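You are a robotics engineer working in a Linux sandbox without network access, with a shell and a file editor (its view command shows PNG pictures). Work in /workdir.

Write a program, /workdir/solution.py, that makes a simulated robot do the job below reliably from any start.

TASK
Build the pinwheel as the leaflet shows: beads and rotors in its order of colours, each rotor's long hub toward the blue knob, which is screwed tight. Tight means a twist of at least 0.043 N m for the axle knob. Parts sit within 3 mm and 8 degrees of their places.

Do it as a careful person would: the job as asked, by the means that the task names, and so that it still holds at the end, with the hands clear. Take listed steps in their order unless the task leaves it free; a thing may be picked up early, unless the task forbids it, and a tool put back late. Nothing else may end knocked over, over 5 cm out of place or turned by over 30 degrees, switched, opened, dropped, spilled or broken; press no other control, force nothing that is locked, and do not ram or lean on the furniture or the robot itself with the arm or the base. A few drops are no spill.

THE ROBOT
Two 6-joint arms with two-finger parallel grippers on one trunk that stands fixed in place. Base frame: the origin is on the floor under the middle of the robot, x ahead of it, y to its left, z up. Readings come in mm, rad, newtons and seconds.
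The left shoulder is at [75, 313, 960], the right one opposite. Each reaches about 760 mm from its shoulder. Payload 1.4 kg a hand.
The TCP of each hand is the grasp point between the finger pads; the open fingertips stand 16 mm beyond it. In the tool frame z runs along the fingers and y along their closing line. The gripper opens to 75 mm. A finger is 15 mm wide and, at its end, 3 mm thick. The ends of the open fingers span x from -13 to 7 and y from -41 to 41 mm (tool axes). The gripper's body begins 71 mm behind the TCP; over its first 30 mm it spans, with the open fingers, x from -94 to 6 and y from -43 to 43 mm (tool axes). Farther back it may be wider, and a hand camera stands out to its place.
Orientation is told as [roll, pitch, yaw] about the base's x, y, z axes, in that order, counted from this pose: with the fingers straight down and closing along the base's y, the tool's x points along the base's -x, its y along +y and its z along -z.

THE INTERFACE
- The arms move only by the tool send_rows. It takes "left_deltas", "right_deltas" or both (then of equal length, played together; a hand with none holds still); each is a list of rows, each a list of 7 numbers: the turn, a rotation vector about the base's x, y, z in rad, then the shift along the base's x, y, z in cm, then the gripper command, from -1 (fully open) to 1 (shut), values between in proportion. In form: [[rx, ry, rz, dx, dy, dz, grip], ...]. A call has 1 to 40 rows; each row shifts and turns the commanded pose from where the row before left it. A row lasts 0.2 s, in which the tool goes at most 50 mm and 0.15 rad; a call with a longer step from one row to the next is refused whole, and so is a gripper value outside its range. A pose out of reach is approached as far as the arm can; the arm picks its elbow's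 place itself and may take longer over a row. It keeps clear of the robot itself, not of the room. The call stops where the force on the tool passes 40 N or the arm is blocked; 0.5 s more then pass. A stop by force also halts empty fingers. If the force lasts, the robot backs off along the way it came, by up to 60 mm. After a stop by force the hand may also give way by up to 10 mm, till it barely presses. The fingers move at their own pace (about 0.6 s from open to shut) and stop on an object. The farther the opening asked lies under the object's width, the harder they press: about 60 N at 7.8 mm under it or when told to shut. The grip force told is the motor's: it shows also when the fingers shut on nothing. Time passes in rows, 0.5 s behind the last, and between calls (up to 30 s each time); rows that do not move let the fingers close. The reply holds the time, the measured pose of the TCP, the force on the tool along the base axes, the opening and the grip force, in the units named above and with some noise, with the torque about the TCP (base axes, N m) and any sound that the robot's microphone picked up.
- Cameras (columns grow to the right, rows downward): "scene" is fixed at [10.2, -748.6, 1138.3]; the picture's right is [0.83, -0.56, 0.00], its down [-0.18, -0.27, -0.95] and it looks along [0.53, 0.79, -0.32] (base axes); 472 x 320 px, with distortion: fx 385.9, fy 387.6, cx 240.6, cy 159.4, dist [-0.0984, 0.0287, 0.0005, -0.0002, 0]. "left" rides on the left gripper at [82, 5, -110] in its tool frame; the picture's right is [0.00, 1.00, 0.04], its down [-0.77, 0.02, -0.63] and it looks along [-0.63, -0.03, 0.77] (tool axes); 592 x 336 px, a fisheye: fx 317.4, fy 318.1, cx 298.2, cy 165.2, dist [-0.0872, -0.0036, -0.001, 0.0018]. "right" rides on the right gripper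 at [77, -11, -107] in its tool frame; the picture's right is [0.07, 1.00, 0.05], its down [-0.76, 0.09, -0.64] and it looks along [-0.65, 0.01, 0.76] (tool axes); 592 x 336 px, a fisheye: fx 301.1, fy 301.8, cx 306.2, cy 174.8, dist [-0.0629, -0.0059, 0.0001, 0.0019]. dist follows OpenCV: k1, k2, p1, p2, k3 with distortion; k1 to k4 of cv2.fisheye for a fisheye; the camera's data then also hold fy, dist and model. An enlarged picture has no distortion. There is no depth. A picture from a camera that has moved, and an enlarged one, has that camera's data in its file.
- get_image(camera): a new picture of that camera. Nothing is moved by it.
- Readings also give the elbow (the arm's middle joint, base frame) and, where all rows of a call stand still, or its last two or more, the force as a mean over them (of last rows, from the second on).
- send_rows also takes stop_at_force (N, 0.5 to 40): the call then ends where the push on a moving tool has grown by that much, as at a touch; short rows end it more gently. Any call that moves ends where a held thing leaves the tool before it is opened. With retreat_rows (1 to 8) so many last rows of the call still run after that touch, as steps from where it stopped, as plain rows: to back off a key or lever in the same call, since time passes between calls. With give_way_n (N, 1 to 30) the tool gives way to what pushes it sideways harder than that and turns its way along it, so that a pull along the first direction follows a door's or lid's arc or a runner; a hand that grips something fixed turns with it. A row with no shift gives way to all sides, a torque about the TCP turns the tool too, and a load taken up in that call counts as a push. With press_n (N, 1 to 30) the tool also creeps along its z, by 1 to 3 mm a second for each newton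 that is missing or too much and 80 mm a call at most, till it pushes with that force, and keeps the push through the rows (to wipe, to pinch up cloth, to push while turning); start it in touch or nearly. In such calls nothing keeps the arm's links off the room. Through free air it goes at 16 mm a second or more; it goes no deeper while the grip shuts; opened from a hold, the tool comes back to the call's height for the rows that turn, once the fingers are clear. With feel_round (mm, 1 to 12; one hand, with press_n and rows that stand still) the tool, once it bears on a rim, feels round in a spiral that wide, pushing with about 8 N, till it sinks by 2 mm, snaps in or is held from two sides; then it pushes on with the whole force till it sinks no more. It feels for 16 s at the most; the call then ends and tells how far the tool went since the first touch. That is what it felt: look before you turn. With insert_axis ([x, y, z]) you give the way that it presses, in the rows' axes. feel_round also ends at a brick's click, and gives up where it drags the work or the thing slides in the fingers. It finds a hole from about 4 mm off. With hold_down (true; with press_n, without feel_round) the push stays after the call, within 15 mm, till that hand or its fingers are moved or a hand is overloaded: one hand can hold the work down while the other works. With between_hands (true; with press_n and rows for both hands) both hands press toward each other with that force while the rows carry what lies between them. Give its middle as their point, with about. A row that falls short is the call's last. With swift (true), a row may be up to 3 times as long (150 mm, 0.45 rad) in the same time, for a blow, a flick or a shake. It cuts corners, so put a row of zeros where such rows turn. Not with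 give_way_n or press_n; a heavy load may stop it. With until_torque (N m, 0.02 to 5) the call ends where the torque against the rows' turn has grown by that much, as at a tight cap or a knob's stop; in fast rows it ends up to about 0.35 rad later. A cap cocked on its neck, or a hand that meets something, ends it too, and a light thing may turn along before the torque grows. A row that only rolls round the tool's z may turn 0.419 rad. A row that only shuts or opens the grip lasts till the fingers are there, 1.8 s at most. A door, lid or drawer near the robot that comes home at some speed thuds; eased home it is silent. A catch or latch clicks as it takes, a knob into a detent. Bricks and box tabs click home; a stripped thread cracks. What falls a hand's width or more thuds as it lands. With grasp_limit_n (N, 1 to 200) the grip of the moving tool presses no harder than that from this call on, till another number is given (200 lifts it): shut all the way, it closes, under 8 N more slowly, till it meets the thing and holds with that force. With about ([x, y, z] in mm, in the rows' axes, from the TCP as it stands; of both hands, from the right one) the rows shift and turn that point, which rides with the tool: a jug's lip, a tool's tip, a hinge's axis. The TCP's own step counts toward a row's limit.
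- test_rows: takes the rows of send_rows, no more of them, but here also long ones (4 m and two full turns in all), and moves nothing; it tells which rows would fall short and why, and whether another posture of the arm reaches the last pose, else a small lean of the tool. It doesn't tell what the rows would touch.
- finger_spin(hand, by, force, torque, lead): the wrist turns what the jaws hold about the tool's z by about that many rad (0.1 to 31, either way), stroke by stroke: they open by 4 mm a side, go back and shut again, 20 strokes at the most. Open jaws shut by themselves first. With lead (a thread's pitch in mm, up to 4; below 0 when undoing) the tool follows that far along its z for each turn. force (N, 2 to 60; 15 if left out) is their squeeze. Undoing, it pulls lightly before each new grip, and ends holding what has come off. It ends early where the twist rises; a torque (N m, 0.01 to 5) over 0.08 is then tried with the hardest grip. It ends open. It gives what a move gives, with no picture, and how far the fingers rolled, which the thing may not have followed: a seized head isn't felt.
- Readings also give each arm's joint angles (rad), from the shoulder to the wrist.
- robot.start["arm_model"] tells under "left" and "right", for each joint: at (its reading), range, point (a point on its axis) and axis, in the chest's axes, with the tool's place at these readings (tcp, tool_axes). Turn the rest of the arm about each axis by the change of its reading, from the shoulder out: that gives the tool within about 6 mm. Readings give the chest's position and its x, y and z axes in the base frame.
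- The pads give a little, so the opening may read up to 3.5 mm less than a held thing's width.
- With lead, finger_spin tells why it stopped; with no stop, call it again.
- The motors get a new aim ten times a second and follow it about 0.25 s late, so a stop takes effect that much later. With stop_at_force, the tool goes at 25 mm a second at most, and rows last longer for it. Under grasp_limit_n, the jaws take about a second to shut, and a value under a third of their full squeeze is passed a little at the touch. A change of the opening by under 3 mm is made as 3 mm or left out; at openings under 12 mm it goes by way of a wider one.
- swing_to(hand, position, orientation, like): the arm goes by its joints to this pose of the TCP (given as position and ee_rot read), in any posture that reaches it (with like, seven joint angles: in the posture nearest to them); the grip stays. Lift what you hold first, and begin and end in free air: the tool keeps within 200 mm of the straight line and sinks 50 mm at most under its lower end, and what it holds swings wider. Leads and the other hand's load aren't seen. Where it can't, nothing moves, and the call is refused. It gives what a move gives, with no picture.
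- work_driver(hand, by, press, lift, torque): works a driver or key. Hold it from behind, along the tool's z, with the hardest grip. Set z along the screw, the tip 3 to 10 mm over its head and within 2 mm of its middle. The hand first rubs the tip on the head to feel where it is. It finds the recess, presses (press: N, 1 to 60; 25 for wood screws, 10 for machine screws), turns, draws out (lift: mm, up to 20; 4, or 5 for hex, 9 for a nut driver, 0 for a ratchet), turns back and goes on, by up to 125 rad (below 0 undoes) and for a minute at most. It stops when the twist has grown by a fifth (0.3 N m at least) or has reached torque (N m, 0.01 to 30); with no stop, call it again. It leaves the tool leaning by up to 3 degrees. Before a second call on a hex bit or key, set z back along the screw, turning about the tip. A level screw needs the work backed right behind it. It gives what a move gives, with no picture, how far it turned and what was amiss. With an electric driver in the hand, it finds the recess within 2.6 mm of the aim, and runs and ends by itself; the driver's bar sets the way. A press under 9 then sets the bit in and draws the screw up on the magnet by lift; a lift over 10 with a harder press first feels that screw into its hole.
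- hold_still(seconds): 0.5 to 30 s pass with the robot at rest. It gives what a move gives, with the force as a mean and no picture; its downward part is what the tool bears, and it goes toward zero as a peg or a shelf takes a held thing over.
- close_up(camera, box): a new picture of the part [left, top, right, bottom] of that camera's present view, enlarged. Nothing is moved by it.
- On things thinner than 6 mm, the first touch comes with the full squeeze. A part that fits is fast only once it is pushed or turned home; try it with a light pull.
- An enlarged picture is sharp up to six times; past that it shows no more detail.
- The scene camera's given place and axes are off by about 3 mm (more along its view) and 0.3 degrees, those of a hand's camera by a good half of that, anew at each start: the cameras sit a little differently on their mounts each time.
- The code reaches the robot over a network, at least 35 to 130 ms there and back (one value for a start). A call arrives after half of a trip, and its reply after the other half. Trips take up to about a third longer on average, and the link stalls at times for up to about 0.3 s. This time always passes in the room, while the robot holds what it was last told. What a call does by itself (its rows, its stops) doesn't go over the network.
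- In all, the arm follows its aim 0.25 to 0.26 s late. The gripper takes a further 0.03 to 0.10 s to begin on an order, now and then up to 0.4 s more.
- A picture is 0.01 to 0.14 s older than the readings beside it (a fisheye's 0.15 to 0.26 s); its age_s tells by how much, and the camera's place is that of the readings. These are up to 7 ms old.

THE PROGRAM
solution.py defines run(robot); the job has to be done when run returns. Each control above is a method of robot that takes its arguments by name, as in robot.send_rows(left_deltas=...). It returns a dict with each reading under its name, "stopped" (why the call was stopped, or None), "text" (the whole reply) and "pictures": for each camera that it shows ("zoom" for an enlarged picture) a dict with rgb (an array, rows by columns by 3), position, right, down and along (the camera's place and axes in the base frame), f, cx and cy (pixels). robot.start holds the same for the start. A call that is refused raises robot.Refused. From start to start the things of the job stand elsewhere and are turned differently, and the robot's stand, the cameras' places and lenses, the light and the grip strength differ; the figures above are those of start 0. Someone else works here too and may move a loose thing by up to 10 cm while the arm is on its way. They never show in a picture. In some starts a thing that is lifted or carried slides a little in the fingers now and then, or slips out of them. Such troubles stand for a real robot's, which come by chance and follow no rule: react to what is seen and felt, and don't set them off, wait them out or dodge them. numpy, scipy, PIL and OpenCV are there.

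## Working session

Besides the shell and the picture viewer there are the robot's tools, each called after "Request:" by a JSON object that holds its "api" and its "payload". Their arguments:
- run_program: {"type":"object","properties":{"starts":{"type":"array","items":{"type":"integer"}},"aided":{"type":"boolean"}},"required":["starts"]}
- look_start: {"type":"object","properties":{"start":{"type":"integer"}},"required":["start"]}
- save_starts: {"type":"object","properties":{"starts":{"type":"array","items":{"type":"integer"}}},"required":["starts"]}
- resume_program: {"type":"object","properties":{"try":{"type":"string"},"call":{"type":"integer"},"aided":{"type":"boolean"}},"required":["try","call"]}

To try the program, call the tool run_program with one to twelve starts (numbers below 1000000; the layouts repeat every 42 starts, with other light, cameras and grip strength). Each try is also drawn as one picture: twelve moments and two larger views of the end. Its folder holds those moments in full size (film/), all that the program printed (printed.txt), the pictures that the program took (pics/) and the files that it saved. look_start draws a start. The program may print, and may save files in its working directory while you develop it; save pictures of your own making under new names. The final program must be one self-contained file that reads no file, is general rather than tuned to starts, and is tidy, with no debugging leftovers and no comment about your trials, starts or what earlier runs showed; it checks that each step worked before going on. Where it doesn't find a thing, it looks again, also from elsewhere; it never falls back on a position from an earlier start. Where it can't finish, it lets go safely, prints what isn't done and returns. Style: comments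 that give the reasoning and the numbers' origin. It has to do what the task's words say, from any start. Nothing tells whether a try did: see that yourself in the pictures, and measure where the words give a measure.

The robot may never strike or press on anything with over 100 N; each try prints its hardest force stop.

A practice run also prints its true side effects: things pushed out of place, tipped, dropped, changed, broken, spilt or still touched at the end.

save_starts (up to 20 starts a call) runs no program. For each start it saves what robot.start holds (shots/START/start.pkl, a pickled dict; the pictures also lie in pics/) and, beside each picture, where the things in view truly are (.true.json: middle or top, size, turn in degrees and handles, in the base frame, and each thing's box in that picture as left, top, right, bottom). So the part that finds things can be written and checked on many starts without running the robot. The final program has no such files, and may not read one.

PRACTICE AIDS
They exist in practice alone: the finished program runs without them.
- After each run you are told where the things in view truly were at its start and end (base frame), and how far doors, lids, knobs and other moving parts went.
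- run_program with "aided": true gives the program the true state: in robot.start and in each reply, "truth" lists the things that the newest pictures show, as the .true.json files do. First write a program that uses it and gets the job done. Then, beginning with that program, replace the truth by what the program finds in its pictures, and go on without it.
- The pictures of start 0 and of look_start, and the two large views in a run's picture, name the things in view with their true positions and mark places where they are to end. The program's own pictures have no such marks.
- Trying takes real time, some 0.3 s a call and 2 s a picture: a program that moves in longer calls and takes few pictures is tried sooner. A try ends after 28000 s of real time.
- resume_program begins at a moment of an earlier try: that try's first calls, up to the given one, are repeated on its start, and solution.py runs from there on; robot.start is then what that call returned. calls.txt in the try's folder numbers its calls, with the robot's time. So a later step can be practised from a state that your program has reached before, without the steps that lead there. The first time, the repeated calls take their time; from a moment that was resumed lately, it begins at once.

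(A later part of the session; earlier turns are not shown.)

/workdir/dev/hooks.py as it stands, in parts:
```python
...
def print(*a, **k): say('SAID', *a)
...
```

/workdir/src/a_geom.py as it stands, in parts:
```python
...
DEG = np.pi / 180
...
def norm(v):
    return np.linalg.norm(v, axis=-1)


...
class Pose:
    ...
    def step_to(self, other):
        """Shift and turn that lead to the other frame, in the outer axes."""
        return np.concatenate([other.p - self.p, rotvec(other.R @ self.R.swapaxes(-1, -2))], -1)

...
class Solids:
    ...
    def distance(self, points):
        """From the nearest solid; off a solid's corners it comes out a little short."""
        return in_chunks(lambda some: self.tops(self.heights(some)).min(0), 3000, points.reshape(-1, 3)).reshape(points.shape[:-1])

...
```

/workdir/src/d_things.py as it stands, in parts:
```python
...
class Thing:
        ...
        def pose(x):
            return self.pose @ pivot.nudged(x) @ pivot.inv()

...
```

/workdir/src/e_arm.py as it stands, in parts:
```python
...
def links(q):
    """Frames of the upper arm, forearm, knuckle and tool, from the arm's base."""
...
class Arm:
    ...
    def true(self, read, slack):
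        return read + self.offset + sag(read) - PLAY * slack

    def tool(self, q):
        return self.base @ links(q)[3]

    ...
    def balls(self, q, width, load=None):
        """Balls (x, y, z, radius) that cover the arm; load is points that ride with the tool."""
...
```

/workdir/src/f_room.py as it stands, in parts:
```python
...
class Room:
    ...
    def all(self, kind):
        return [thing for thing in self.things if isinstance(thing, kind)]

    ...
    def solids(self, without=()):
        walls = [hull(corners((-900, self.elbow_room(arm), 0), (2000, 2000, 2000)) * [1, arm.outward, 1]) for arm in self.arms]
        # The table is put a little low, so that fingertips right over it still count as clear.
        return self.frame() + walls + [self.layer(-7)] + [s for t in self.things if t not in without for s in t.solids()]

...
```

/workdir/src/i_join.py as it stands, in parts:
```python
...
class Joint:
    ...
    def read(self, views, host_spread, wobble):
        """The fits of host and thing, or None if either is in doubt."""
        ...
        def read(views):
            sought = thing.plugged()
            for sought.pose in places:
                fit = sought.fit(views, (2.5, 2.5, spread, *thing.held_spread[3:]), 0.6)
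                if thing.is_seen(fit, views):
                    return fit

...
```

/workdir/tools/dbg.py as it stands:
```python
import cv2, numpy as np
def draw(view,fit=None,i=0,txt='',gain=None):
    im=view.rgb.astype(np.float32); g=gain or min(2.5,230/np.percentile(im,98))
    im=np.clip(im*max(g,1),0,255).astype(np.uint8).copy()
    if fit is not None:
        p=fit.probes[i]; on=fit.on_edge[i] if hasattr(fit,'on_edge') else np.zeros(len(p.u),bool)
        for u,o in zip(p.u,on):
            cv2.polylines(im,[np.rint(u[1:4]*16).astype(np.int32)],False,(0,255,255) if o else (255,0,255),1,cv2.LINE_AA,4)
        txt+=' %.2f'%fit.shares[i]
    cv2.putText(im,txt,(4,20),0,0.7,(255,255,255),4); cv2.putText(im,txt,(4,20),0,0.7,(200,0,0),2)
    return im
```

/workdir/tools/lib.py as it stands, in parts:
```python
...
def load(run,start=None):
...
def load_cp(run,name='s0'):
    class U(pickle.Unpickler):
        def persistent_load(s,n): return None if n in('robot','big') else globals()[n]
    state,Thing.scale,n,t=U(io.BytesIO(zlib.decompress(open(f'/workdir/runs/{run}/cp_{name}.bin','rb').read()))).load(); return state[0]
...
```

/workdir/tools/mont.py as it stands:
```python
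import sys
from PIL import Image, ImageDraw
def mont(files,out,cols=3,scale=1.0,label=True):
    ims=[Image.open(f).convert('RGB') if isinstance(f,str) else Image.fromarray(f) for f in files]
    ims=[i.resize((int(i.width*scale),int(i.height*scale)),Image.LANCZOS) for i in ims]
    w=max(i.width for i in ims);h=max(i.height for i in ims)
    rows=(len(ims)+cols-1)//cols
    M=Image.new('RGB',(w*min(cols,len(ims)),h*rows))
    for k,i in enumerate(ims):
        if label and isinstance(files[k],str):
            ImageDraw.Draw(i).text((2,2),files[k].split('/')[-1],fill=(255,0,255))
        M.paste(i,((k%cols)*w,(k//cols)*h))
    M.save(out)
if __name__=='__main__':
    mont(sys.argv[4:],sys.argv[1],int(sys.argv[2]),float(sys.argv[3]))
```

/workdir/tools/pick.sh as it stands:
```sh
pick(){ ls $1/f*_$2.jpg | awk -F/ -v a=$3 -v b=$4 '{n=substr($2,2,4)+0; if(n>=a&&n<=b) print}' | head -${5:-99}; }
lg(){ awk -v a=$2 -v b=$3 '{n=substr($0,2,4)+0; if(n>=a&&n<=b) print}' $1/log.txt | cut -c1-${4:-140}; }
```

View /tmp/m.jpg

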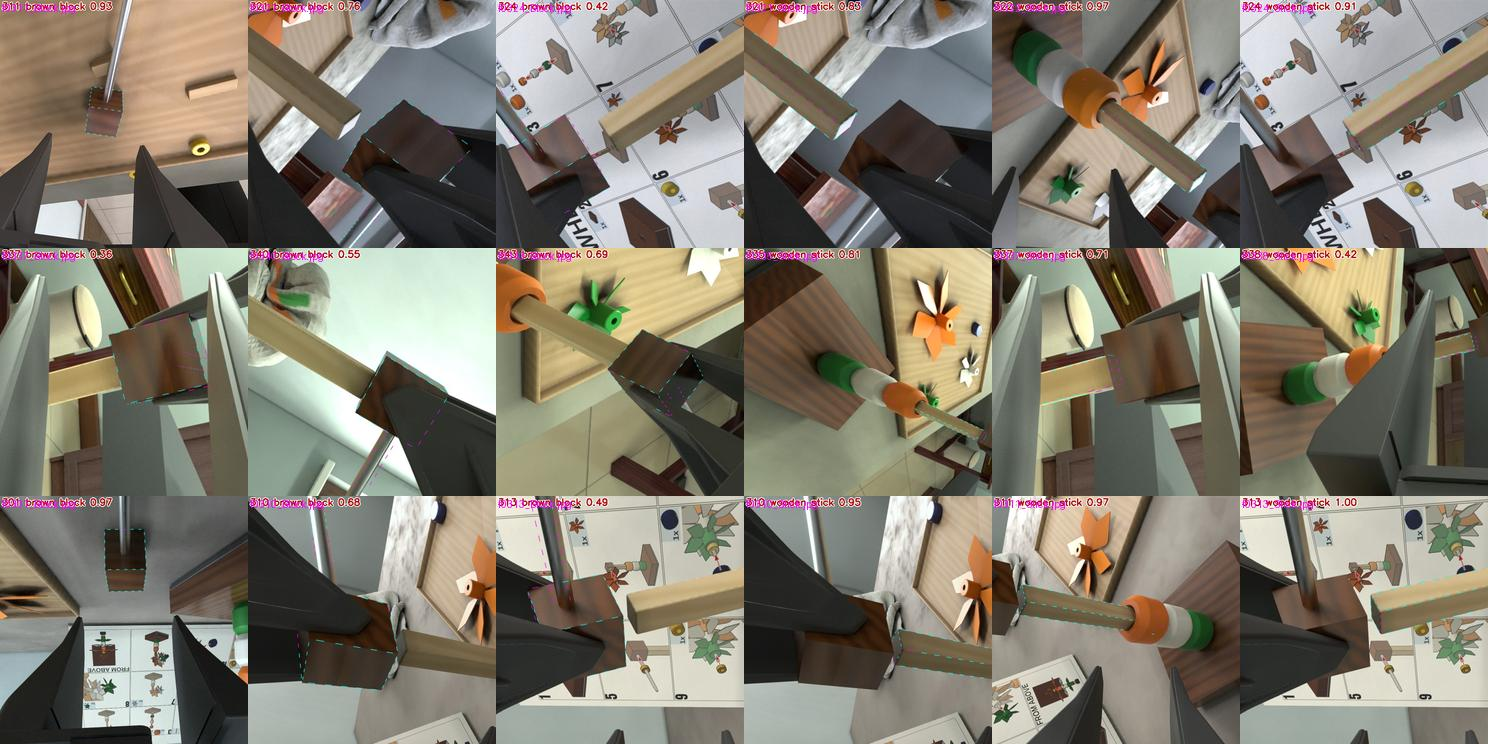

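```bash
cd /workdir/runs; . ../tools/pick.sh; lg 056_start181 380 517 190 | grep -v "^ " | head -40; for r in 170:335 171:364 187:324; do lg 056_start${r%:*} $((${r#*:}-45)) ${r#*:}; done; python ../tools/mont.py /tmp/m.jpg 6 0.42 $(pick 056_start170 Block 305 335 3) $(pick 056_start170 Stick 305 335 3) $(pick 056_start171 Block 335 364 3) $(pick 056_start171 Stick 335 364 3) $(pick 056_start187 Block 295 324 3) $(pick 056_start187 Stick 295 324 3)
```

```text
[389  879]   measured host [-2.1  0.8 -0. ] [ 0.3 -0.1 -0. ] grasp [ 15.5  -4.7 -18.7] [ 3.9  2.9 -5.6]
[398  889]   glance [-0.9  0.5 -4.5] believed [-0.5 -0.5 -4.2]
[401  894]   deep [  0.6  -0.8 -16.7] believed [  0.3  -0.1 -16.7]
[412  923]   inspected white bead 128.45313182180314 [   0.     2.4 -128.5] want 127.3
[412  923] CHECKPOINT s3
[421  941] picked orange bead left [-6.8 -0.  23.5] [ 0.8 -0.  -0.6] w 31.0 32.0 cost 3.3
[430  970]   measured host [ 1.8 -2.1  0.9] [0.3 0.3 0. ] grasp [-2.  -1.1  1.1] [ 0.5  0.2 -0.7]
[439  980]   glance [ 4.7  2.7 -4.9] believed [ 0.4 -0.4 -4. ]
[442  985]   deep [ -0.3  -0.6 -19.7] believed [ -0.2  -0.5 -19.7]
[451 1014]   inspected orange bead 99.70331203796809 [  1.4   0.7 -99.7] want 99.1
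[451 1014] CHECKPOINT s4
[464 1044] picked brown block right [-7.2  0.  22.5] [ 0.6 -0.  -0.8] w 23.8 24.5 cost 2.7
[473 1068]   measured host [ 0.8  0.3 -0.6] [0.  0.1 0. ] grasp [-0.1  1.  -1.2] [-0.4  0.3 -0.1]
[481 1077]   glance [ 2.8 -2.2 -2.4] believed [-0.2  0.1 -4. ]
[490 1096]   push 2:9.3 2:6.7 2:3.4 2:1.3 2:1.2 3:1.1 4:0.9 0:1.8
[497 1109]   inspected brown block 17.63845131863218 [  1.6   0.9 -17.6] want 17.5
[497 1109] CHECKPOINT s5
[509 1146] STOPPED stopped in row 9 (left hand): the force on the tool passed its limit at 44 
[511 1149] TEXT left hand out of reach, approached as far as the arm can: row 2 (row 2: the arm would meet the robot's body; short by 5.0 mm and 0.0 rad)
[514 1152] TEXT left hand out of reach, approached as far as the arm can: row 1 (row 1: the arm would meet the robot's body; short by 6.0 mm and 0.0 rad)
[514 1152] SAID the fingers missed the yellow spacer; starting that step afresh
[515 1154] TEXT left hand out of reach, approached as far as the arm can: row 3 (row 3: the arm would meet the robot's body; short by 6.0 mm and 0.017 rad)
[516 1155] TEXT left hand out of reach, approached as far as the arm can: row 1 (row 1: the arm would meet the robot's body; short by 4.0 mm and 0.017 rad)
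[517 1155] TEXT left hand out of reach, approached as far as the arm can: row 1 (row 1: the arm would meet the robot's body; short by 7.0 mm and 0.017 rad)
[517 1155] Traceback (most recent call last):
[517 1155] SAID The pinwheel isn't finished: the left arm was stopped: it fell short. Fitted so far: wooden stick, green bead, white bead, orange bead, brown block; all other parts are still
[294  644]   glance [ 1.  -5.5 -2.4] believed [-0.5 -0.2 -2.4]
[294  644]      stir
[297  652]   glance [ 0.7 -1.  -3.4] believed [ 2.6 -1.2 -3.5]
[300  656]   deep [  0.8  -2.  -19.7] believed [  1.2  -0.8 -19.7]
[308  679]   inspected orange bead 101.72759057320854 [   0.8    0.9 -101.7] want 101.2
[308  679] CHECKPOINT s4
[317  709] picked brown block right [ 1.5 -0.  24.1] [-0.2  0.  -1. ] w 24.3 25.0 cost 3.2
[335  755] SAID the brown block isn't seen at the wooden stick; starting that step afresh
[326  743]   measured host [ 2.   1.5 -1.1] [-0.6  0.5  0. ] grasp [ 1.8 -0.2  0.6] [-0.9  0.4 -0.4]
[344  770]   glance [-2.2  0.1  0.2] believed [-1.2  0.4 -1.1]
[344  770]      stir
[347  779]   glance [-11.    2.1   0.9] believed [-6.9  2.5 -0.5]
[364  819] SAID the brown block isn't seen at the wooden stick; starting that step afresh
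[279  646]   deep [  0.4   0.4 -17.8] believed [  1.8  -0.  -17.8]
[287  673]   inspected orange bead 100.49219736390353 [  -1.3    0.7 -100.5] want 101.5
[287  673] CHECKPOINT s4
[294  693] picked brown block left [ 3.6 -0.  23.7] [-0.3 -0.  -0.9] w 24.3 25.1 cost 0.9
[306  724] picked brown block right [ 5.2  0.  24.1] [-0.6 -0.  -0.8] w 24.1 25.1 cost 2.6
[324  777] SAID the brown block isn't seen at the wooden stick; starting that step afresh
```

View /tmp/m.jpg

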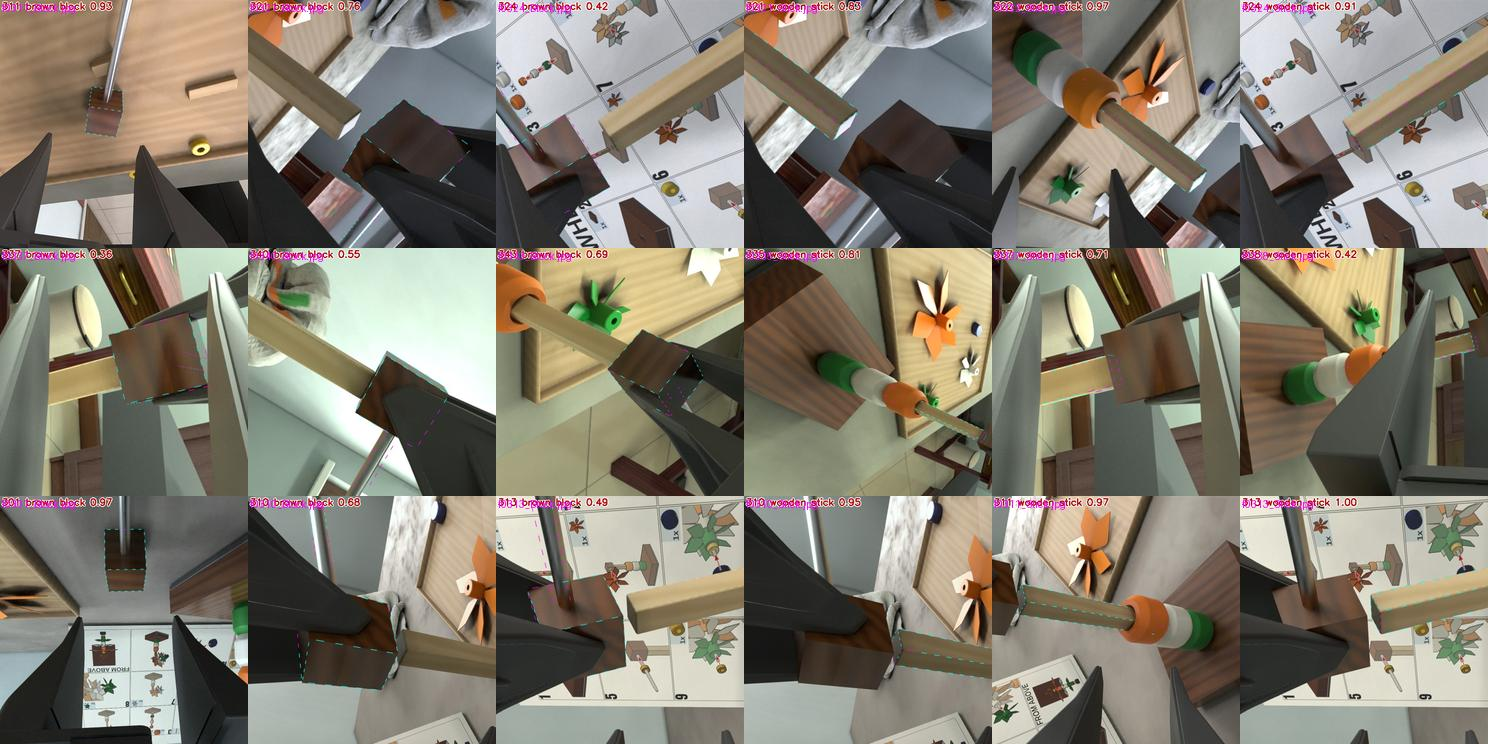

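```bash
cd /workdir/runs; . ../tools/pick.sh; sed -n 497,520p 056_start181/calls.txt | tr '\n' ';'; cd ..; python - <<'E'
exec(open('/workdir/tools/lib.py').read())
r='056_start181'; room=load_cp(r,'s5'); L=pickle.load(open(f'runs/{r}/log.pkl','rb')); a=room.left
sp=room.all(Spacer); print([s.pose.p for s in sp], room.table)
for w in L['wrench']:
    if w[0]>497 and w[1]=='left':
        q=a.true(w[4],0); t=a.tool(q)
        sol=room.solids(sp); b,rad=a.balls(q,26); d=np.array([Solids([s]).distance(b)-rad for s in sol]); k=np.unravel_index(d.argmin(),d.shape)
        print(w[0],(w[3]/DEG).round(),(w[4]/DEG).round(),t(16*Z),t.z,t.x,w[5][:3],'gap %.1f'%d.min(),k[0],k[1],b[k[1]],'beam %.1f'%d[0].min(),d[0].argmin())
E
cd runs; python ../tools/mont.py /tmp/m.jpg 3 0.8 $(pick 056_start181 Spacer 497 520) 056_start181/film/$(ls 056_start181/film | tail -1) 056_start181/film/$(ls 056_start181/film | tail -2 | head -1) 056_start181/film/$(ls 056_start181/film | tail -3 | head -1); ls 056_start181/film
```

```text
497 1109.7 s close_up;498 1117.8 s send_rows;499 1125.3 s send_rows;500 1125.8 s close_up;501 1128.0 s send_rows;502 1130.2 s send_rows;503 1132.5 s send_rows;504 1134.7 s send_rows;505 1136.8 s send_rows;506 1138.8 s send_rows;507 1140.8 s send_rows;508 1142.7 s send_rows;509 1145.6 s send_rows;510 1147.6 s send_rows;511 1148.7 s send_rows;512 1150.5 s send_rows;513 1151.5 s send_rows;514 1152.3 s send_rows;515 1153.7 s send_rows;516 1154.6 s send_rows;517 1155.4 s send_rows;518 1156.3 s send_rows;519 1157.2 s send_rows;520 1158.0 s send_rows;[array([278.91, 214.74, 732.97]), array([335.24, 169.9 , 737.26])] 733.8264828886852
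499 [-38.   5. 147.  25.  10. 104.] [-39.  13. 144.  26.  10. 101.] [282.21 217.81 770.41] [ 0.09  0.17 -0.98] [0.75 0.64 0.17] [-0.4  1.4  1.2] gap 9.5 0 44 [193.4  180.27 854.02] beam 9.5 44
501 [-38.   5. 147.  25.  10. 104.] [-39.  13. 144.  25.  10. 102.] [283.91 217.93 770.34] [ 0.09  0.17 -0.98] [0.75 0.63 0.18] [ 0.3 -0.5 -0.1] gap 10.4 0 44 [194.35 180.96 853.41] beam 10.4 44
502 [-38.   9. 149.  19.   9. 103.] [-39.  17. 145.  20.   9. 101.] [280.   216.09 751.12] [ 0.08  0.15 -0.99] [0.75 0.64 0.16] [ 1.5 -2.  -2.5] gap 2.3 11 1 [290.47 205.59 752.45] beam 7.5 44
503 [-38.   9. 150.  19.   8. 103.] [-38.  17. 146.  19.   9. 102.] [279.78 217.43 750.51] [ 0.08  0.14 -0.99] [0.75 0.64 0.16] [ 1.1 -1.9 -2.2] gap 2.1 11 1 [290.28 206.95 751.88] beam 7.5 44
504 [-37.   9. 150.  19.   8. 104.] [-38.  17. 146.  19.   8. 102.] [279.09 218.97 749.51] [ 0.08  0.14 -0.99] [0.75 0.64 0.15] [-0.3  0.5 -1.3] gap 1.3 11 0 [291.92 210.47 751.38] beam 6.8 44
505 [-37.   8. 150.  21.   8. 104.] [-38.  17. 146.  20.   8. 102.] [274.53 221.57 749.16] [ 0.06  0.15 -0.99] [0.76 0.64 0.14] [ 1.7 -1.9 -2.9] gap 3.9 0 44 [187.82 185.94 835.76] beam 3.9 44
506 [-37.   8. 151.  19.   7. 104.] [-37.  16. 147.  19.   8. 103.] [276.64 219.79 750.59] [ 0.08  0.13 -0.99] [0.76 0.64 0.14] [ 0.8 -2.5 -1.4] gap 3.4 11 0 [289.44 211.27 752.51] beam 4.5 44
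507 [-39.   8. 151.  19.   9. 103.] [-39.  16. 147.  19.   9. 102.] [273.17 219.31 749.42] [ 0.08  0.15 -0.98] [0.77 0.62 0.16] [ 2.8 -1.4 -1.7] gap 0.0 0 44 [183.93 185.48 834.16] beam 0.0 44
508 [-37.   7. 151.  20.   6. 105.] [-37.  16. 147.  20.   7. 103.] [270.63 222.13 748.81] [ 0.05  0.13 -0.99] [0.76 0.64 0.12] [ 1.2 -1.8 -2.1] gap 0.6 0 44 [184.52 188.56 836.82] beam 0.6 44
509 [-38.  19. 147.  18.  11. 103.] [-38.  19. 147.  18.  11. 103.] [274.75 232.5  742.45] [ 0.08  0.2  -0.98] [0.76 0.62 0.19] [ 1.  -2.7  6.3] gap 2.2 0 44 [186.13 193.59 825.64] beam 2.2 44
510 [-41.  18. 147.  18.  12. 104.] [-41.  18. 147.  20.  11. 103.] [266.95 220.01 746.94] [ 0.08  0.19 -0.98] [0.8  0.57 0.18] [-1.7  1.5  1. ] gap -6.4 0 44 [177.47 186.49 831.54] beam -6.4 44
511 [-41.  17. 148.  20.  11. 103.] [-41.  17. 148.  20.  11. 103.] [264.95 220.4  747.94] [ 0.08  0.19 -0.98] [0.8  0.57 0.18] [ 0.9 -1.1 -3. ] gap -8.5 0 44 [175.35 187.24 832.55] beam -8.5 44
512 [-41.  17. 148.  20.  11. 103.] [-41.  17. 148.  20.  11. 103.] [265.14 221.1  748.74] [ 0.08  0.19 -0.98] [0.8  0.57 0.18] [-0.5 -0.8  0.2] gap -8.3 0 44 [175.59 187.76 833.34] beam -8.3 44
513 [-41.  17. 148.  20.  11. 103.] [-41.  17. 148.  20.  11. 103.] [264.93 221.91 748.74] [ 0.07  0.2  -0.98] [0.8  0.57 0.18] [ 0.5 -2.4 -0.9] gap -8.4 0 44 [175.49 188.31 833.36] beam -8.4 44
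514 [-41.  17. 148.  20.  11. 103.] [-41.  17. 148.  20.  11. 103.] [264.93 221.91 748.74] [ 0.07  0.2  -0.98] [0.8  0.57 0.18] [ 1.1 -1.5 -0.7] gap -8.4 0 44 [175.49 188.31 833.36] beam -8.4 44
515 [-41.  14. 149.  21.  11. 103.] [-41.  14. 149.  21.  11. 103.] [265.75 226.79 757.76] [ 0.09  0.2  -0.98] [0.79 0.58 0.19] [ 1.4 -0.9 -1.9] gap -9.0 0 44 [174.94 191.94 840.39] beam -9.0 44
516 [-40.  13. 149.  22.  12. 103.] [-40.  13. 149.  22.  12. 103.] [265.99 229.23 759.6 ] [ 0.1   0.2  -0.97] [0.79 0.59 0.2 ] [ 1.8 -1.5 -1.2] gap -9.0 0 44 [174.89 193.71 841.62] beam -9.0 44
517 [-40.  13. 149.  22.  12. 103.] [-40.  13. 149.  22.  12. 103.] [265.99 229.33 759.6 ] [ 0.1   0.2  -0.97] [0.79 0.59 0.2 ] [ 1.7 -1.4 -1.6] gap -9.0 0 44 [174.89 193.81 841.62] beam -9.0 44
518 [-40.  13. 149.  22.  12. 103.] [-40.  13. 149.  22.  12. 103.] [265.99 229.33 759.6 ] [ 0.1   0.2  -0.97] [0.79 0.59 0.2 ] [ 0.7 -1.8 -2.2] gap -9.0 0 44 [174.89 193.81 841.62] beam -9.0 44
519 [-40.  13. 149.  22.  12. 103.] [-40.  13. 149.  22.  12. 103.] [265.99 229.33 759.6 ] [ 0.1   0.2  -0.97] [0.79 0.59 0.2 ] [ 1.1 -1.5 -2.4] gap -9.0 0 44 [174.89 193.81 841.62] beam -9.0 44
520 [-40.  13. 149.  22.  12. 103.] [-40.  13. 149.  22.  12. 103.] [265.99 229.33 759.6 ] [ 0.1   0.2  -0.97] [0.79 0.59 0.2 ] [ 1.3 -1.7 -1.7] gap -9.0 0 44 [174.89 193.81 841.62] beam -9.0 44
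00_0s.png
01_42s.png
02_81s.png
03_116s.png
04_191s.png
05_277s.png
06_387s.png
07_540s.png
08_750s.png
09_879s.png
10_1031s.png
11_1158s.png
```

View /tmp/m.jpg

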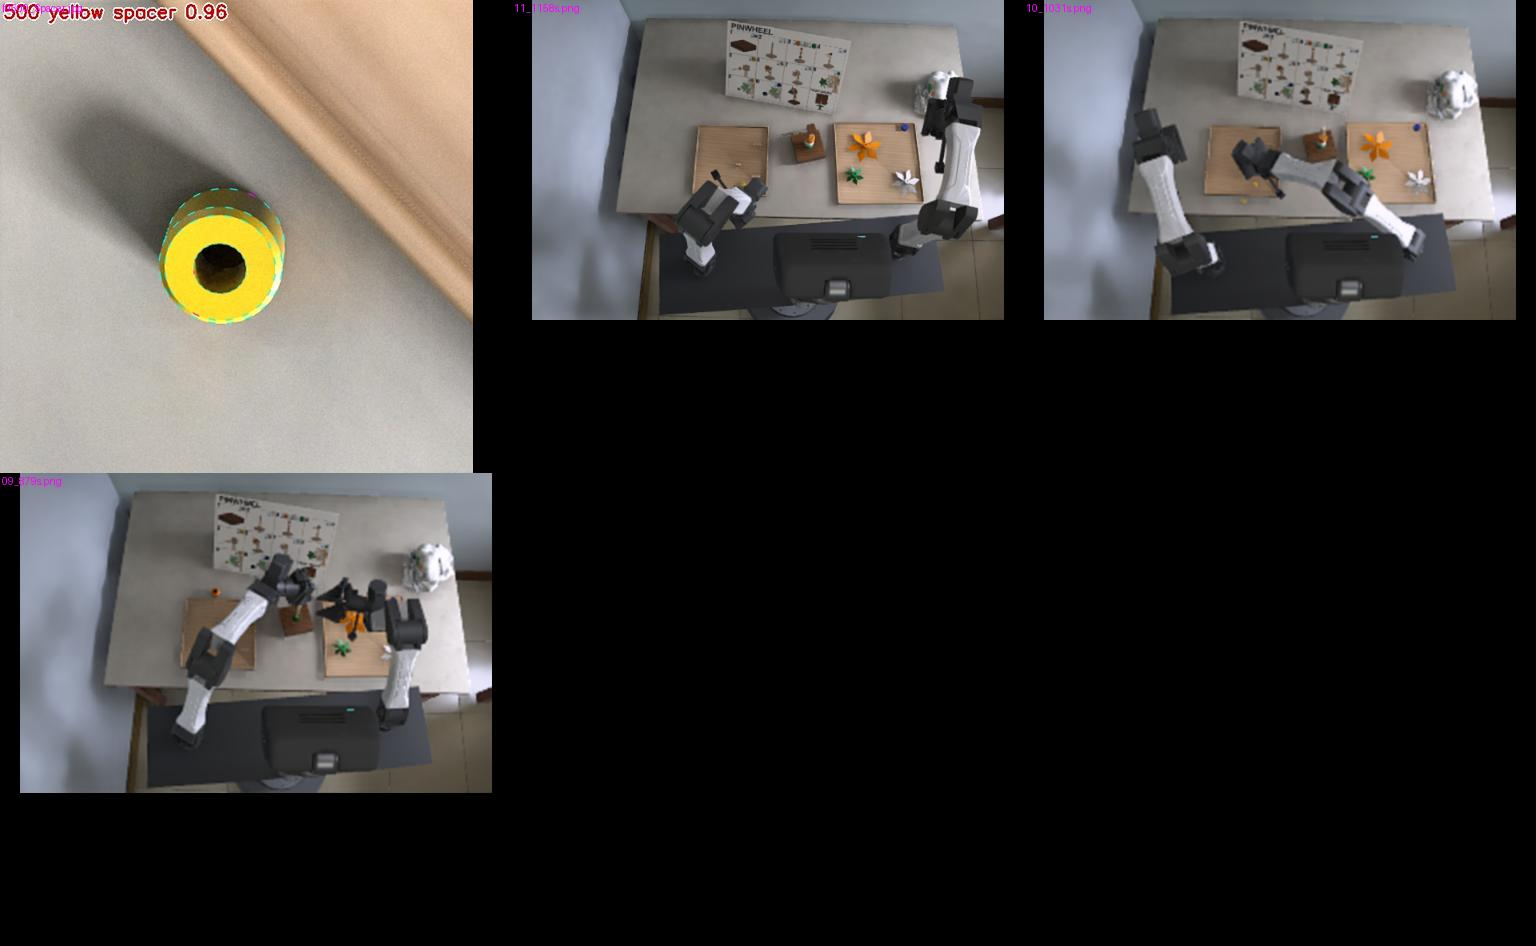

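```bash
cd /workdir; sed -n 1,58p src/e_arm.py; sed -n 198,280p src/e_arm.py; python - <<'E'
exec(open('/workdir/tools/lib.py').read())
r='056_start181'; L=pickle.load(open(f'runs/{r}/log.pkl','rb'))
W=[w for w in L['wrench'] if w[1]=='left' and 430<w[0]<502]
for w in W: print(w[0],(w[3]/DEG).round(),((w[3]-w[4])/DEG).round(1),w[5][:3])
import collections
for d in sorted(glob.glob('runs/05[56]_start*')):
    L=pickle.load(open(d+'/log.pkl','rb')); big=[(w[0],w[1][0]) for w in L['wrench'] if np.abs(w[3]-w[4])[:3].max()>4*DEG]; print(d,len(big),big[:6])
E
```

```text
# ---------------------------------------------------------------- an arm
# Link lengths and joint ranges are those of robot.start["arm_model"]. The joints here are the
# turn of the base, three pitches, and the wrist's swing and roll, counted alike for both arms.

LOW = np.array([-2.5, -1.535, 0.3, -1.535, -1.535, -2.059])
HIGH = np.array([2.5, 2.059, 3.054, 1.535, 1.535, 2.059])
SHOULDER, UPPER_ARM, FOREARM, KNUCKLE = (20, 0, 40.9), (0, 0, 264), (245, 0, 60), (74, 0, 0)
TOOL = Pose(rot(Y, np.pi / 2), (166.2, 0, -44.1))   # in the frame of the roll joint

# Measured with the cameras, per joint: how far a link bends under its load (rad per N m), the
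# play of the gears, and how far friction keeps the motor behind its aim (rad).
SAG = np.array([0, 0.55, 1.1, 4.5, 14, 0]) / 1000
PLAY = np.array([2.6, 1, 0, 0.7, 1.3, 1]) / 1000
LAG = np.array([0.7, 3.5, 3.5, 14, 11, 11]) / 1000
STIFFNESS = np.array([400, 350, 500, 10.5, 10.5, 10.5])     # N m per rad between aim and motor, from the force readings

# The finger on the +y side, from its pad outwards, as measured with the other hand's camera.
FINGER = np.array([(6.5, 0, 16), (-6, 0, 16), (6.5, 3, 16), (-6, 3, 16), (6.5, 22, -49), (6.5, 0, -66), (6.5, 22, -66),
                   (-75, 0, -52), (-75, 22, -52), (-92, 0, -66), (-92, 22, -66)])

FELL_SHORT = "it fell short"


def links(q):
    """Frames of the upper arm, forearm, knuckle and tool, from the arm's base."""
    q = np.asarray(q, float)
    upper = Pose(rot(Z, q[..., 0])) @ Pose(rot(Y, q[..., 1]), SHOULDER)
    fore = upper @ Pose(rot(Y, q[..., 2] - np.pi / 2), UPPER_ARM)
    knuckle = fore @ Pose(rot(Y, q[..., 3]), FOREARM)
    return upper, fore, knuckle, knuckle @ Pose(rot(Z, q[..., 4]) @ rot(X, q[..., 5]), KNUCKLE) @ TOOL


def joints_for(tool):
    """The inverse of links, with the elbow up; out of reach, the elbow comes out straight."""
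    wrist = tool @ TOOL.inv()
    yaw = heading(wrist.p)
    wrist = Pose(rot(Z, -yaw)) @ wrist
    pitch = np.arctan2(-wrist.x[..., 2], wrist.x[..., 0])
    r = wrist.p[..., 0] - SHOULDER[0] - KNUCKLE[0] * np.cos(pitch)
    z = wrist.p[..., 2] - SHOULDER[2] + KNUCKLE[0] * np.sin(pitch)
    a, b = norm(UPPER_ARM), norm(FOREARM)
    bend = np.arccos(np.clip((r * r + z * z - a * a - b * b) / (2 * a * b), -1, 1))
    shoulder = np.arctan2(r, z) - np.arctan2(b * np.sin(bend), a + b * np.cos(bend))
    elbow = bend + np.arctan2(FOREARM[2], FOREARM[0])
    return np.stack([yaw, shoulder, elbow, wrap(pitch - shoulder - elbow + np.pi / 2),
                     np.arcsin(np.clip(wrist.x[..., 1], -1, 1)), np.arctan2(-wrist.z[..., 1], wrist.y[..., 1])], -1)


def sag(q):
    """How far the arm's own weight bends each joint; masses (kg) are estimates for such an arm."""
    upper, fore, knuckle, tool = links(q)
    wrist = knuckle(KNUCKLE)
    masses = (1.47, (upper.p + fore.p) / 2), (0.98, (fore.p + knuckle.p) / 2), (0.87, knuckle((64, 0, 0))), \
        (0.6, tool((-44, 0, -85)))
    axes = (upper.p, upper.y), (fore.p, upper.y), (knuckle.p, upper.y), (wrist, knuckle.z)
    load = np.zeros(np.shape(q))
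            aims.append(after + PLAY * slack + LAG * way + self.bias)
        self.load = np.zeros(6)
        stopped = self.send(self.eased(aims), **options)
        if free and not stopped:
            self.bias += 0.3 * np.clip(wanted[-1] + PLAY * slack - self.read, -0.02, 0.02)
        return stopped

    def eased(self, aims):
        """After a hard push the aim lies far from the arm; this leads back to it in short rows."""
        n = int(np.abs(aims[0] - self.aim).sum() / 0.08)
        return np.vstack([np.linspace(self.aim, aims[0], n + 2)[1:-1], aims])

    def slide(self, tool, pace=0.3, free=True, **options):
        """In a straight line to this pose."""
        pose = self.pose
        return self.follow(self.joints(pose.stepped(np.outer(np.arange(1, 7) / 6, pose.step_to(tool)))), pace, free, **options)

    def nudge(self, point, to, pace=0.2, free=True, **options):
        """Takes a point of the tool's frame to a place by the three big joints alone: the wrist's
        joints stick and slip, so they are best left standing in fine work."""
        q = self.q
        for _ in range(3):
            q[:3] += np.linalg.solve(self.levers(q, point)[:3].T, to - self.tool(q)(point))
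        return self.follow(q, pace, free, **options)

    def creep(self, point, shifts):
        """Like nudge, but by a row for each shift from the present aim, so that the friction stays
        taken up as it is."""
        steps = np.linalg.solve(self.levers(self.q, point)[:3].T, shifts.T).T
        return self.send(self.aim + np.c_[steps, 0 * steps])

    def settle(self, tool, point=(0, 0, 0), within=1.0, turn=1.2 * DEG):
        for _ in range(6):
            if norm(self.pose.step_to(tool)[3:]) > turn:
                self.slide(tool)
                turn *= 1.3
            elif norm(self.pose(point) - tool(point)) > within:
                self.nudge(point, tool(point))
            else:
                break

    def lean(self, tool, point, force):
        """Aims each motor beyond this pose by what it takes to put that force on the point. Just
        aiming deeper would fold the soft wrist instead."""
        q = self.joints(tool)
        self.load = self.levers(q, point) @ force / 1000
        bend = self.load / STIFFNESS
        aim = q - (self.q - self.read) + bend + LAG * np.tanh(bend / LAG) + self.bias
        return self.send(np.linspace(self.aim, aim, int(np.abs(aim - self.aim).sum() / 0.04) + 3)[1:])

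    def grip(self, opening, **options):
        self.opening = opening
        self.send([self.aim], **options)

    # ------------------------------------------------------------ its camera

    def sees(self, points, margin):
        """Which of these points, in its camera's axes, are in the picture and not behind its own fingers."""
        inside = self.lens.inside(self.lens.project(points, Pose()), margin)
        return inside & ~Solids(self.screens(self.mount.inv())).hide(np.zeros(3), points)

    def picture(self, around=None, margin=6):
        """The whole view, or a close-up that takes in the given points."""
        time.sleep(0.4)     # pictures are up to 0.26 s old, and must show the arm at rest
        if around is None:
            view = View(self.robot.get_image(camera=self.side)["pictures"][self.side])
        else:
            u = self.lens.project(around, self.pose @ self.mount)
            # Close-ups are square, and six times is as sharp as they get.
            half = np.clip(np.ptp(u, axis=0).max() / 2 + margin, self.lens.size[0] / 12, self.lens.size[1] / 2)
            middle = np.clip((u.min(0) + u.max(0)) / 2, half, self.lens.size - half)
            box = np.rint(np.r_[middle - half, middle + half]).astype(int).tolist()
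            view = View(self.robot.close_up(camera=self.side, box=box)["pictures"]["zoom"])
        view.arm, view.slack = self, self.slack
        view.read = joints_for(self.stand.inv() @ view.told @ self.told_mount.inv())
        self.place(view)
        return view

    def place(self, view):
        tool = self.tool(self.true(view.read, view.slack))
        view.pose, view.screens = tool @ self.mount, self.screens(tool)
431 [-35.  31.  78.  29. -32.  34.] [-0.9 -3.6  1.5 -1.   4.7 -1.3] [-0.5 -0.2 -0.2]
432 [-35.  30.  77.  31. -32.  34.] [-0.9 -3.7  1.2  0.3  4.  -1.6] [ 4.3 -2.7  0. ]
433 [-35.  32.  76.  32. -32.  34.] [-0.8 -2.9  0.9  0.6  4.1 -1.6] [-1.9  2.6 -1.1]
434 [-35.  32.  76.  32. -32.  34.] [-0.8 -2.8  0.8  0.6  4.  -1.6] [-3.1  1.7  0.2]
435 [-35.  33.  76.  32. -32.  34.] [-0.8 -2.8  0.7  0.7  4.1 -1.5] [-4.9  3.7 -1.1]
436 [-35.  33.  76.  32. -32.  34.] [-0.8 -2.9  1.   0.2  4.  -1.6] [-1.7  1.5  1.2]
437 [-35.  34.  76.  32. -32.  34.] [-0.8 -3.1  1.2  0.2  4.1 -1.6] [-5.3  2.9 -1.5]
440 [-35.  32.  83.  23. -33.  33.] [-0.8 -4.   2.  -1.1  3.8 -1.9] [ 3.3 -1.  -0.8]
445 [-35.  39.  92.   8. -32.  34.] [-0.9 -3.9  3.2 -2.1  3.9 -1.4] [-0.5 -0.9  2.1]
446 [-35.  39.  92.   8. -32.  34.] [-0.9 -4.   3.1 -1.7  4.  -1.5] [-1.   0.2  1.9]
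447 [-35.  32.  73.  34. -33.  35.] [-0.8 -3.5  0.7  0.6  3.8 -1.5] [ 0.7 -0.3 -2.3]
448 [-28.  29.  90.  33. -44.  33.] [-0.7 -4.2  1.7 -0.3  3.1 -3. ] [-3.9  0.7  0.3]
450 [-52.  33.  74.  38.  17. -55.] [-0.4  1.9 -8.8 10.2  2.4 -2.2] [-3.2  3.3 -0.7]
452 [14. -4. 87. 76.  3. -0.] [-1.5  1.6 -6.4  6.   3.8 -0.7] [ 1.9 -1.2  1.3]
468 [-59.  11. 124.  -8.  29.  71.] [-0.8 -2.6  2.1 -3.6  3.1  2.1] [-0.1  0.5  0.9]
471 [-17.  23. 113. -41. -73.  76.] [  0.   -1.3   3.5 -13.7   0.4 -11. ] [-3.3  0.3  0.7]
482 [14. -3. 87. 76.  4. -2.] [-1.6  1.8 -6.6  6.   4.9 -2.3] [-0.2 -0.2 -2.4]
493 [14. -2. 86. 76.  4. -1.] [-1.7  2.2 -6.8  6.2  4.8 -1.6] [-3.3 -0.5 -2.4]
499 [-38.   5. 147.  25.  10. 104.] [ 0.8 -7.8  3.6 -0.4  0.4  2.3] [-0.4  1.4  1.2]
501 [-38.   5. 147.  25.  10. 104.] [ 0.7 -7.8  3.5  0.1  0.2  1.8] [ 0.3 -0.5 -0.1]
runs/055_start126 0 []
runs/055_start128 0 []
runs/055_start130 0 []
runs/055_start132 0 []
runs/055_start133 0 []
runs/055_start134 0 []
runs/055_start136 0 []
runs/055_start138 0 []
runs/055_start139 0 []
runs/055_start140 0 []
runs/055_start141 0 []
runs/055_start143 0 []
runs/056_start168 0 []
runs/056_start169 0 []
runs/056_start170 0 []
runs/056_start171 0 []
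runs/056_start172 0 []
runs/056_start173 0 []
runs/056_start175 0 []
runs/056_start179 0 []
runs/056_start181 46 [(192, 'l'), (193, 'l'), (198, 'l'), (256, 'l'), (262, 'l'), (264, 'l')]
runs/056_start185 1 [(725, 'r')]
runs/056_start186 0 []
runs/056_start187 0 []
```

```bash
cd /workdir; python - <<'E'
exec(open('/workdir/tools/lib.py').read())
r='056_start181'; L=pickle.load(open(f'runs/{r}/log.pkl','rb'))
W=[w for w in L['wrench'] if w[1]=='left']; last=np.zeros(6)
for w in W:
    d=links(w[4])[3].step_to(links(w[3])[3])
    if norm(d[:3]-last[:3])>9: print(w[0],w[2],(w[3]/DEG).round(),d[:3].round(),(d[3:]/DEG).round(1),w[5][:3]); last=d
E
grep "TEXT\|STOPPED" runs/056_start181/log.txt | head -5 | cut -c1-200; grep -c "TEXT" runs/05[356]*/log.txt | grep -v ":0"; grep -n swing runs/056_start181/calls.txt
```

```text
171 False [-60.  49. 101. -56.  72.  -5.] [-1.  4. 14.] [-0.5  0.5  3.2] [-1.8  2.2  1.1]
190 False [-60.  46. 104. -64.  74.  -4.] [-1.  1. 23.] [-0.6  1.1  3.5] [ 1.9 -3.2 -3.6]
204 False [-61.  49. 100. -51.  74.  -5.] [-2.  3. 14.] [1.4 1.7 3.3] [ 2.6 -3.3  1.7]
212 False [-61.  50. 100. -49.  74.  -5.] [-4.  8.  4.] [4.2 3.2 3.7] [0.5 0.1 5.6]
214 False [-61.  49.  99. -55.  74.  -5.] [-1.  3. 23.] [-1.3  0.4  4.4] [-0.6  2.3  0.4]
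242 False [-61.  50. 101. -55.  72.  -3.] [-3.  6. 12.] [1.5 1.4 3.8] [0.  0.  2.6]
253 False [-61.  53. 101. -55.  72.  -3.] [-4.  7.  3.] [4.1 3.  3.6] [-2.7  2.6  9.7]
254 False [-61.  53. 100. -60.  72.  -3.] [-1.  1. 20.] [-0.6  0.4  3.4] [-1.7 -0.9  3. ]
305 False [-39.  41.  59.  49. -19.  26.] [-4.  7. 13.] [ 3.  -1.9  2.7] [-4.2  4.3  0.7]
308 False [-39.  33.  70.  41. -19.  26.] [ 0.  4. 22.] [ 1.4 -3.6  2.6] [ 5.2 -4.   0.7]
509 True [-38.  19. 147.  18.  11. 103.] [0. 0. 0.] [0. 0. 0.] [ 1.  -2.7  6.3]
[155  396] TEXT right hand out of reach, approached as far as the arm can: row 20 (row 20: the arm would meet the other arm; short by 8.0 mm and 0.017 rad)
[160  403] TEXT left hand out of reach, approached as far as the arm can: row 4 (row 4: the arm would meet the other arm; short by 6.0 mm and 0.0 rad)
[161  404] TEXT left hand out of reach, approached as far as the arm can: row 1 (row 1: the arm would meet the other arm; short by 12.0 mm and 0.035 rad)
[168  414] TEXT left hand out of reach, approached as far as the arm can: row 21 (row 21: the arm would meet the other arm; short by 4.0 mm and 0.0 rad)
[509 1146] STOPPED stopped in row 9 (left hand): the force on the tool passed its limit at 44 
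runs/053_start91/log.txt:1
runs/055_start132/log.txt:1
runs/056_start181/log.txt:12
```

```bash
cd /workdir; python - <<'E'
exec(open('/workdir/tools/lib.py').read())
r='056_start181'; L=pickle.load(open(f'runs/{r}/log.pkl','rb')); room=load_cp(r,'s0')
for w in L['wrench']:
    a=getattr(room,w[1]); a.read=w[4]
    if 150<w[0]<192:
        d=links(w[4])[3].step_to(links(w[3])[3])
        b,rb=room.left.balls(room.left.q,10); c,rc=room.right.balls(room.right.q,75); D=cdist(b,c)-rb[:,None]-rc; k=np.unravel_index(D.argmin(),D.shape)
        print(w[0],w[1][0],w[2],(w[4]/DEG).round(),d[:3].round(),(d[3:]/DEG).round(1),w[5][:3],'gap %.0f'%D.min(),int(k[0]),int(k[1]),a.pose.p.round())
print(len(b))
A=[]
for d in sorted(glob.glob('runs/05[56]_start*')):
    if '181' in d: continue
    L=pickle.load(open(d+'/log.pkl','rb')); A+=[w[3]-w[4] for w in L['wrench'] if w[0]<150]
A=np.array(A)*1000; print(A.mean(0),A.std(0),np.percentile(abs(A),99,0),abs(A).max(0))
E
. tools/pick.sh; lg runs/056_start181 140 260; sed -n 153,172p runs/056_start181/calls.txt | tr '\n' ';'
```

```text
151 l False [-60.  49. 104. -61.  68.  -1.] [ 0. -1.  0.] [-0.3 -0.7 -0.3] [-1.7  3.3  2.1] gap 221 60 14 [446. -71. 892.]
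152 r False [ 7. 38. 80. 53. 19. -5.] [ 2.  3. -0.] [ 0.8 -0.2  0.5] [-4.3 -0.9  0.7] gap 63 37 14 [ 468. -198.  870.]
155 r True [ 54.  33.  68.  56. -27.  86.] [0. 0. 0.] [0. 0. 0.] [-2.6 -4.3 -0.9] gap 32 45 42 [386.  82. 953.]
158 l False [-61.  49. 104. -60.  69.  -2.] [3. 4. 3.] [-0.3  0.2  2.8] [ 0.   1.2 -1.5] gap 33 45 42 [445. -70. 890.]
159 l False [-61.  49. 104. -60.  69.  -2.] [3. 5. 2.] [-0.2  0.5  3.2] [-1.   3.5  1.6] gap 33 45 42 [446. -71. 891.]
160 l True [-61.  49. 104. -61.  69.  -2.] [0. 0. 0.] [0. 0. 0.] [ 1.8 -1.7 -1.5] gap 32 45 42 [445. -69. 891.]
161 l True [-61.  49. 104. -61.  69.  -2.] [0. 0. 0.] [0. 0. 0.] [ 1.8 -2.9 -1.5] gap 32 45 42 [445. -69. 891.]
162 l False [-61.  49. 104. -61.  69.  -2.] [ 1.  1. -1.] [0.1 0.  0.1] [ 1.6 -2.6 -1.9] gap 32 45 42 [445. -69. 891.]
163 l False [-60.  49. 104. -61.  69.  -2.] [ 1.  1. -2.] [0.2 0.2 0.1] [ 0.3 -0.8 -0.3] gap 32 45 42 [445. -69. 891.]
164 l False [-60.  49. 104. -62.  69.  -2.] [ 1.  2. -5.] [0.6 0.5 0.1] [-1.2  2.6  1.4] gap 32 45 42 [446. -69. 891.]
165 l False [-60.  50. 104. -62.  69.  -2.] [ 0.  3. -5.] [0.6 0.5 0.2] [-2.6  3.   1.2] gap 35 45 38 [447. -70. 885.]
168 l True [-60.  51. 103. -61.  69.  -2.] [0. 0. 0.] [0. 0. 0.] [-2.2  2.5  1.5] gap 35 45 38 [451. -70. 886.]
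171 l False [-60.  51. 103. -61.  69.  -2.] [-1.  4. 14.] [-0.5  0.5  3.2] [-1.8  2.2  1.1] gap 35 45 38 [451. -70. 886.]
172 l False [-60.  52. 103. -63.  69.  -1.] [-1.  3. 17.] [-0.7  0.6  3.2] [ 0.  -0.8 -2.1] gap 36 45 38 [451. -69. 882.]
173 l False [-60.  51. 103. -62.  69.  -2.] [-1.  2. 19.] [-0.9  0.4  3.4] [-0.1  0.5 -3.3] gap 36 45 38 [450. -70. 883.]
174 l False [-60.  51. 105. -67.  67.  -1.] [-1.  2. 19.] [-1.1  0.4  2.9] [ 2.3 -3.1 -4.1] gap 31 45 38 [448. -68. 885.]
175 l False [-60.  51. 103. -62.  69.  -2.] [-2.  4. 19.] [-0.9  0.6  3.7] [ 1.5 -0.3 -3.6] gap 35 45 42 [449. -72. 889.]
176 l False [-60.  50. 105. -66.  68.  -2.] [-1.  3. 22.] [-1.   0.3  3.2] [ 1.7 -3.4 -3.6] gap 30 45 38 [447. -68. 888.]
177 l False [-60.  51. 103. -64.  69.  -2.] [-1.  4. 22.] [-0.2  1.1  4.2] [-0.2  0.  -1.9] gap 33 45 38 [448. -71. 891.]
178 r False [  2.  17. 119.  28.  22.  34.] [-1.  2.  5.] [ 1.2 -1.1  1.6] [ 4.3  0.3 -1.1] gap 36 46 11 [ 390. -204.  861.]
181 r False [  9.  49.  79.  44.  45. -82.] [-4.  3.  2.] [-0.  -0.1  1.5] [-5.3 -0.9  0.4] gap 33 34 21 [ 510. -141.  809.]
184 l False [-60.  52. 102. -66.  69.  -2.] [-1.  5. 17.] [0.6 1.5 4.6] [-1.7  3.3 -0.3] gap 30 34 21 [453. -72. 892.]
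185 l False [-60.  51. 102. -64.  70.  -2.] [-1.  4. 21.] [-0.3  0.9  4.5] [ 1.  -3.2 -2.6] gap 30 34 21 [453. -72. 893.]
186 l False [-60.  51. 102. -65.  70.  -2.] [-2.  4. 21.] [-0.1  1.1  4.4] [ 1.9 -4.3 -3.7] gap 29 36 21 [453. -72. 896.]
187 l False [-60.  51. 101. -64.  71.  -2.] [-2.  4. 22.] [-0.2  1.   4.1] [-0.9  0.2 -2.8] gap 29 36 21 [453. -71. 896.]
188 l False [-60.  51. 102. -64.  71.  -2.] [-2.  4. 19.] [0.  1.3 4.1] [ 1.3 -0.6 -3.2] gap 29 36 21 [452. -72. 898.]
189 l False [-60.  51. 104. -68.  71.  -2.] [-0.  2. 21.] [-0.7  0.8  3.6] [ 0.5 -1.8 -1.9] gap 37 36 21 [448. -66. 895.]
190 l False [-60.  50. 106. -72.  70.  -2.] [-1.  1. 23.] [-0.6  1.1  3.5] [ 1.9 -3.2 -3.6] gap 41 36 21 [447. -61. 901.]
191 l False [-60.  51. 107. -75.  70.  -2.] [-2.  2. 18.] [-0.6  1.1  3.5] [-0.2  0.   2.1] gap 43 36 21 [445. -59. 897.]
68
[ 0.05  0.44 -0.4  -1.66  0.22  0.13] [ 2.27  5.3   5.79 12.37 11.93 12.8 ] [ 6.46 11.72 15.86 29.43 22.47 21.66] [ 9.54 17.84 26.84 53.19 25.58 27.08]
[140  361] [None, 'green', 'white', 'orange', 'brown', 'yellow', 'orange', 'white', 'green', 'yellow', 'blue']
[140  361] CHECKPOINT s0
[149  376] picked wooden stick left [ 10.8  -0.  117.7] [-1.  0.  0.] w 10.2 11.2 cost 2.2
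[155  396] TEXT right hand out of reach, approached as far as the arm can: row 20 (row 20: the arm would meet the other arm; short by 8.0 mm
[157  396]   measured host [ 0.1  0.8 -0.5] [-0.1 -0.  -0.1] grasp [ 4.1 -3.2 -0.2] [ 3.  -0.9 -0.5]
[160  403] TEXT left hand out of reach, approached as far as the arm can: row 4 (row 4: the arm would meet the other arm; short by 6.0 mm an
[161  404] TEXT left hand out of reach, approached as far as the arm can: row 1 (row 1: the arm would meet the other arm; short by 12.0 mm a
[167  408]   glance [ 0.4  3.5 -0.1] believed [ 0.2  3.4 -0.5]
[167  408]      stir
[168  414] TEXT left hand out of reach, approached as far as the arm can: row 21 (row 21: the arm would meet the other arm; short by 4.0 mm 
[170  414]   glance [-2.5  5.2  0.4] believed [-2.4  6.4  0.6]
[183  444]   measured host [ 0.4 -0.4  0.4] [0.  0.  0.1] grasp [-3.5  3.1 -3.2] [-0.   0.5  0.5]
[197  466]   glance [-1.  -1.5 -1. ] believed [-1.3  0.9 -0.6]
[197  466]      stir
[200  474]   glance [ 0.4 -2.  -1.7] believed [-1.6  0.2 -1.7]
[214  518]   push 2:63.0 3:62.9 4:62.7 5:62.4 6:62.1 7:62.4 8:62.8 0:67.8
[227  540]   measured host [ 0.1 -0.7 -0.1] [-0.1  0.   0.3] grasp [-1.3 -2.   1.2] [-2.6  0.6 -0.9]
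[237  551]   glance [-0.2  0.9 -0.3] believed [-0.8  1.5 -2. ]
[237  551]      stir
[240  559]   glance [-0.3  1.2 -3.7] believed [-0.   0.8 -3.8]
[254  581]   push 2:58.5 2:56.5 2:54.0 2:52.0 2:49.0 2:47.0 2:44.8 2:44.3 3:42.7 3:42.0 4:41.8 5:41.6 0:41.5
[260  594]   inspected wooden stick 22.40766663704221 [  3.1  -0.5 -22.4] want 23.1
[260  594] CHECKPOINT s1
153 390.6 s close_up;154 391.2 s close_up;155 396.3 s send_rows;156 396.9 s close_up;157 397.4 s close_up;158 400.1 s send_rows;159 401.2 s send_rows;160 402.6 s send_rows;161 403.5 s send_rows;162 404.5 s send_rows;163 405.6 s send_rows;164 406.6 s send_rows;165 408.2 s send_rows;166 408.8 s close_up;167 409.3 s close_up;168 414.4 s send_rows;169 415.0 s close_up;170 415.5 s close_up;171 418.9 s send_rows;172 420.7 s send_rows;
```

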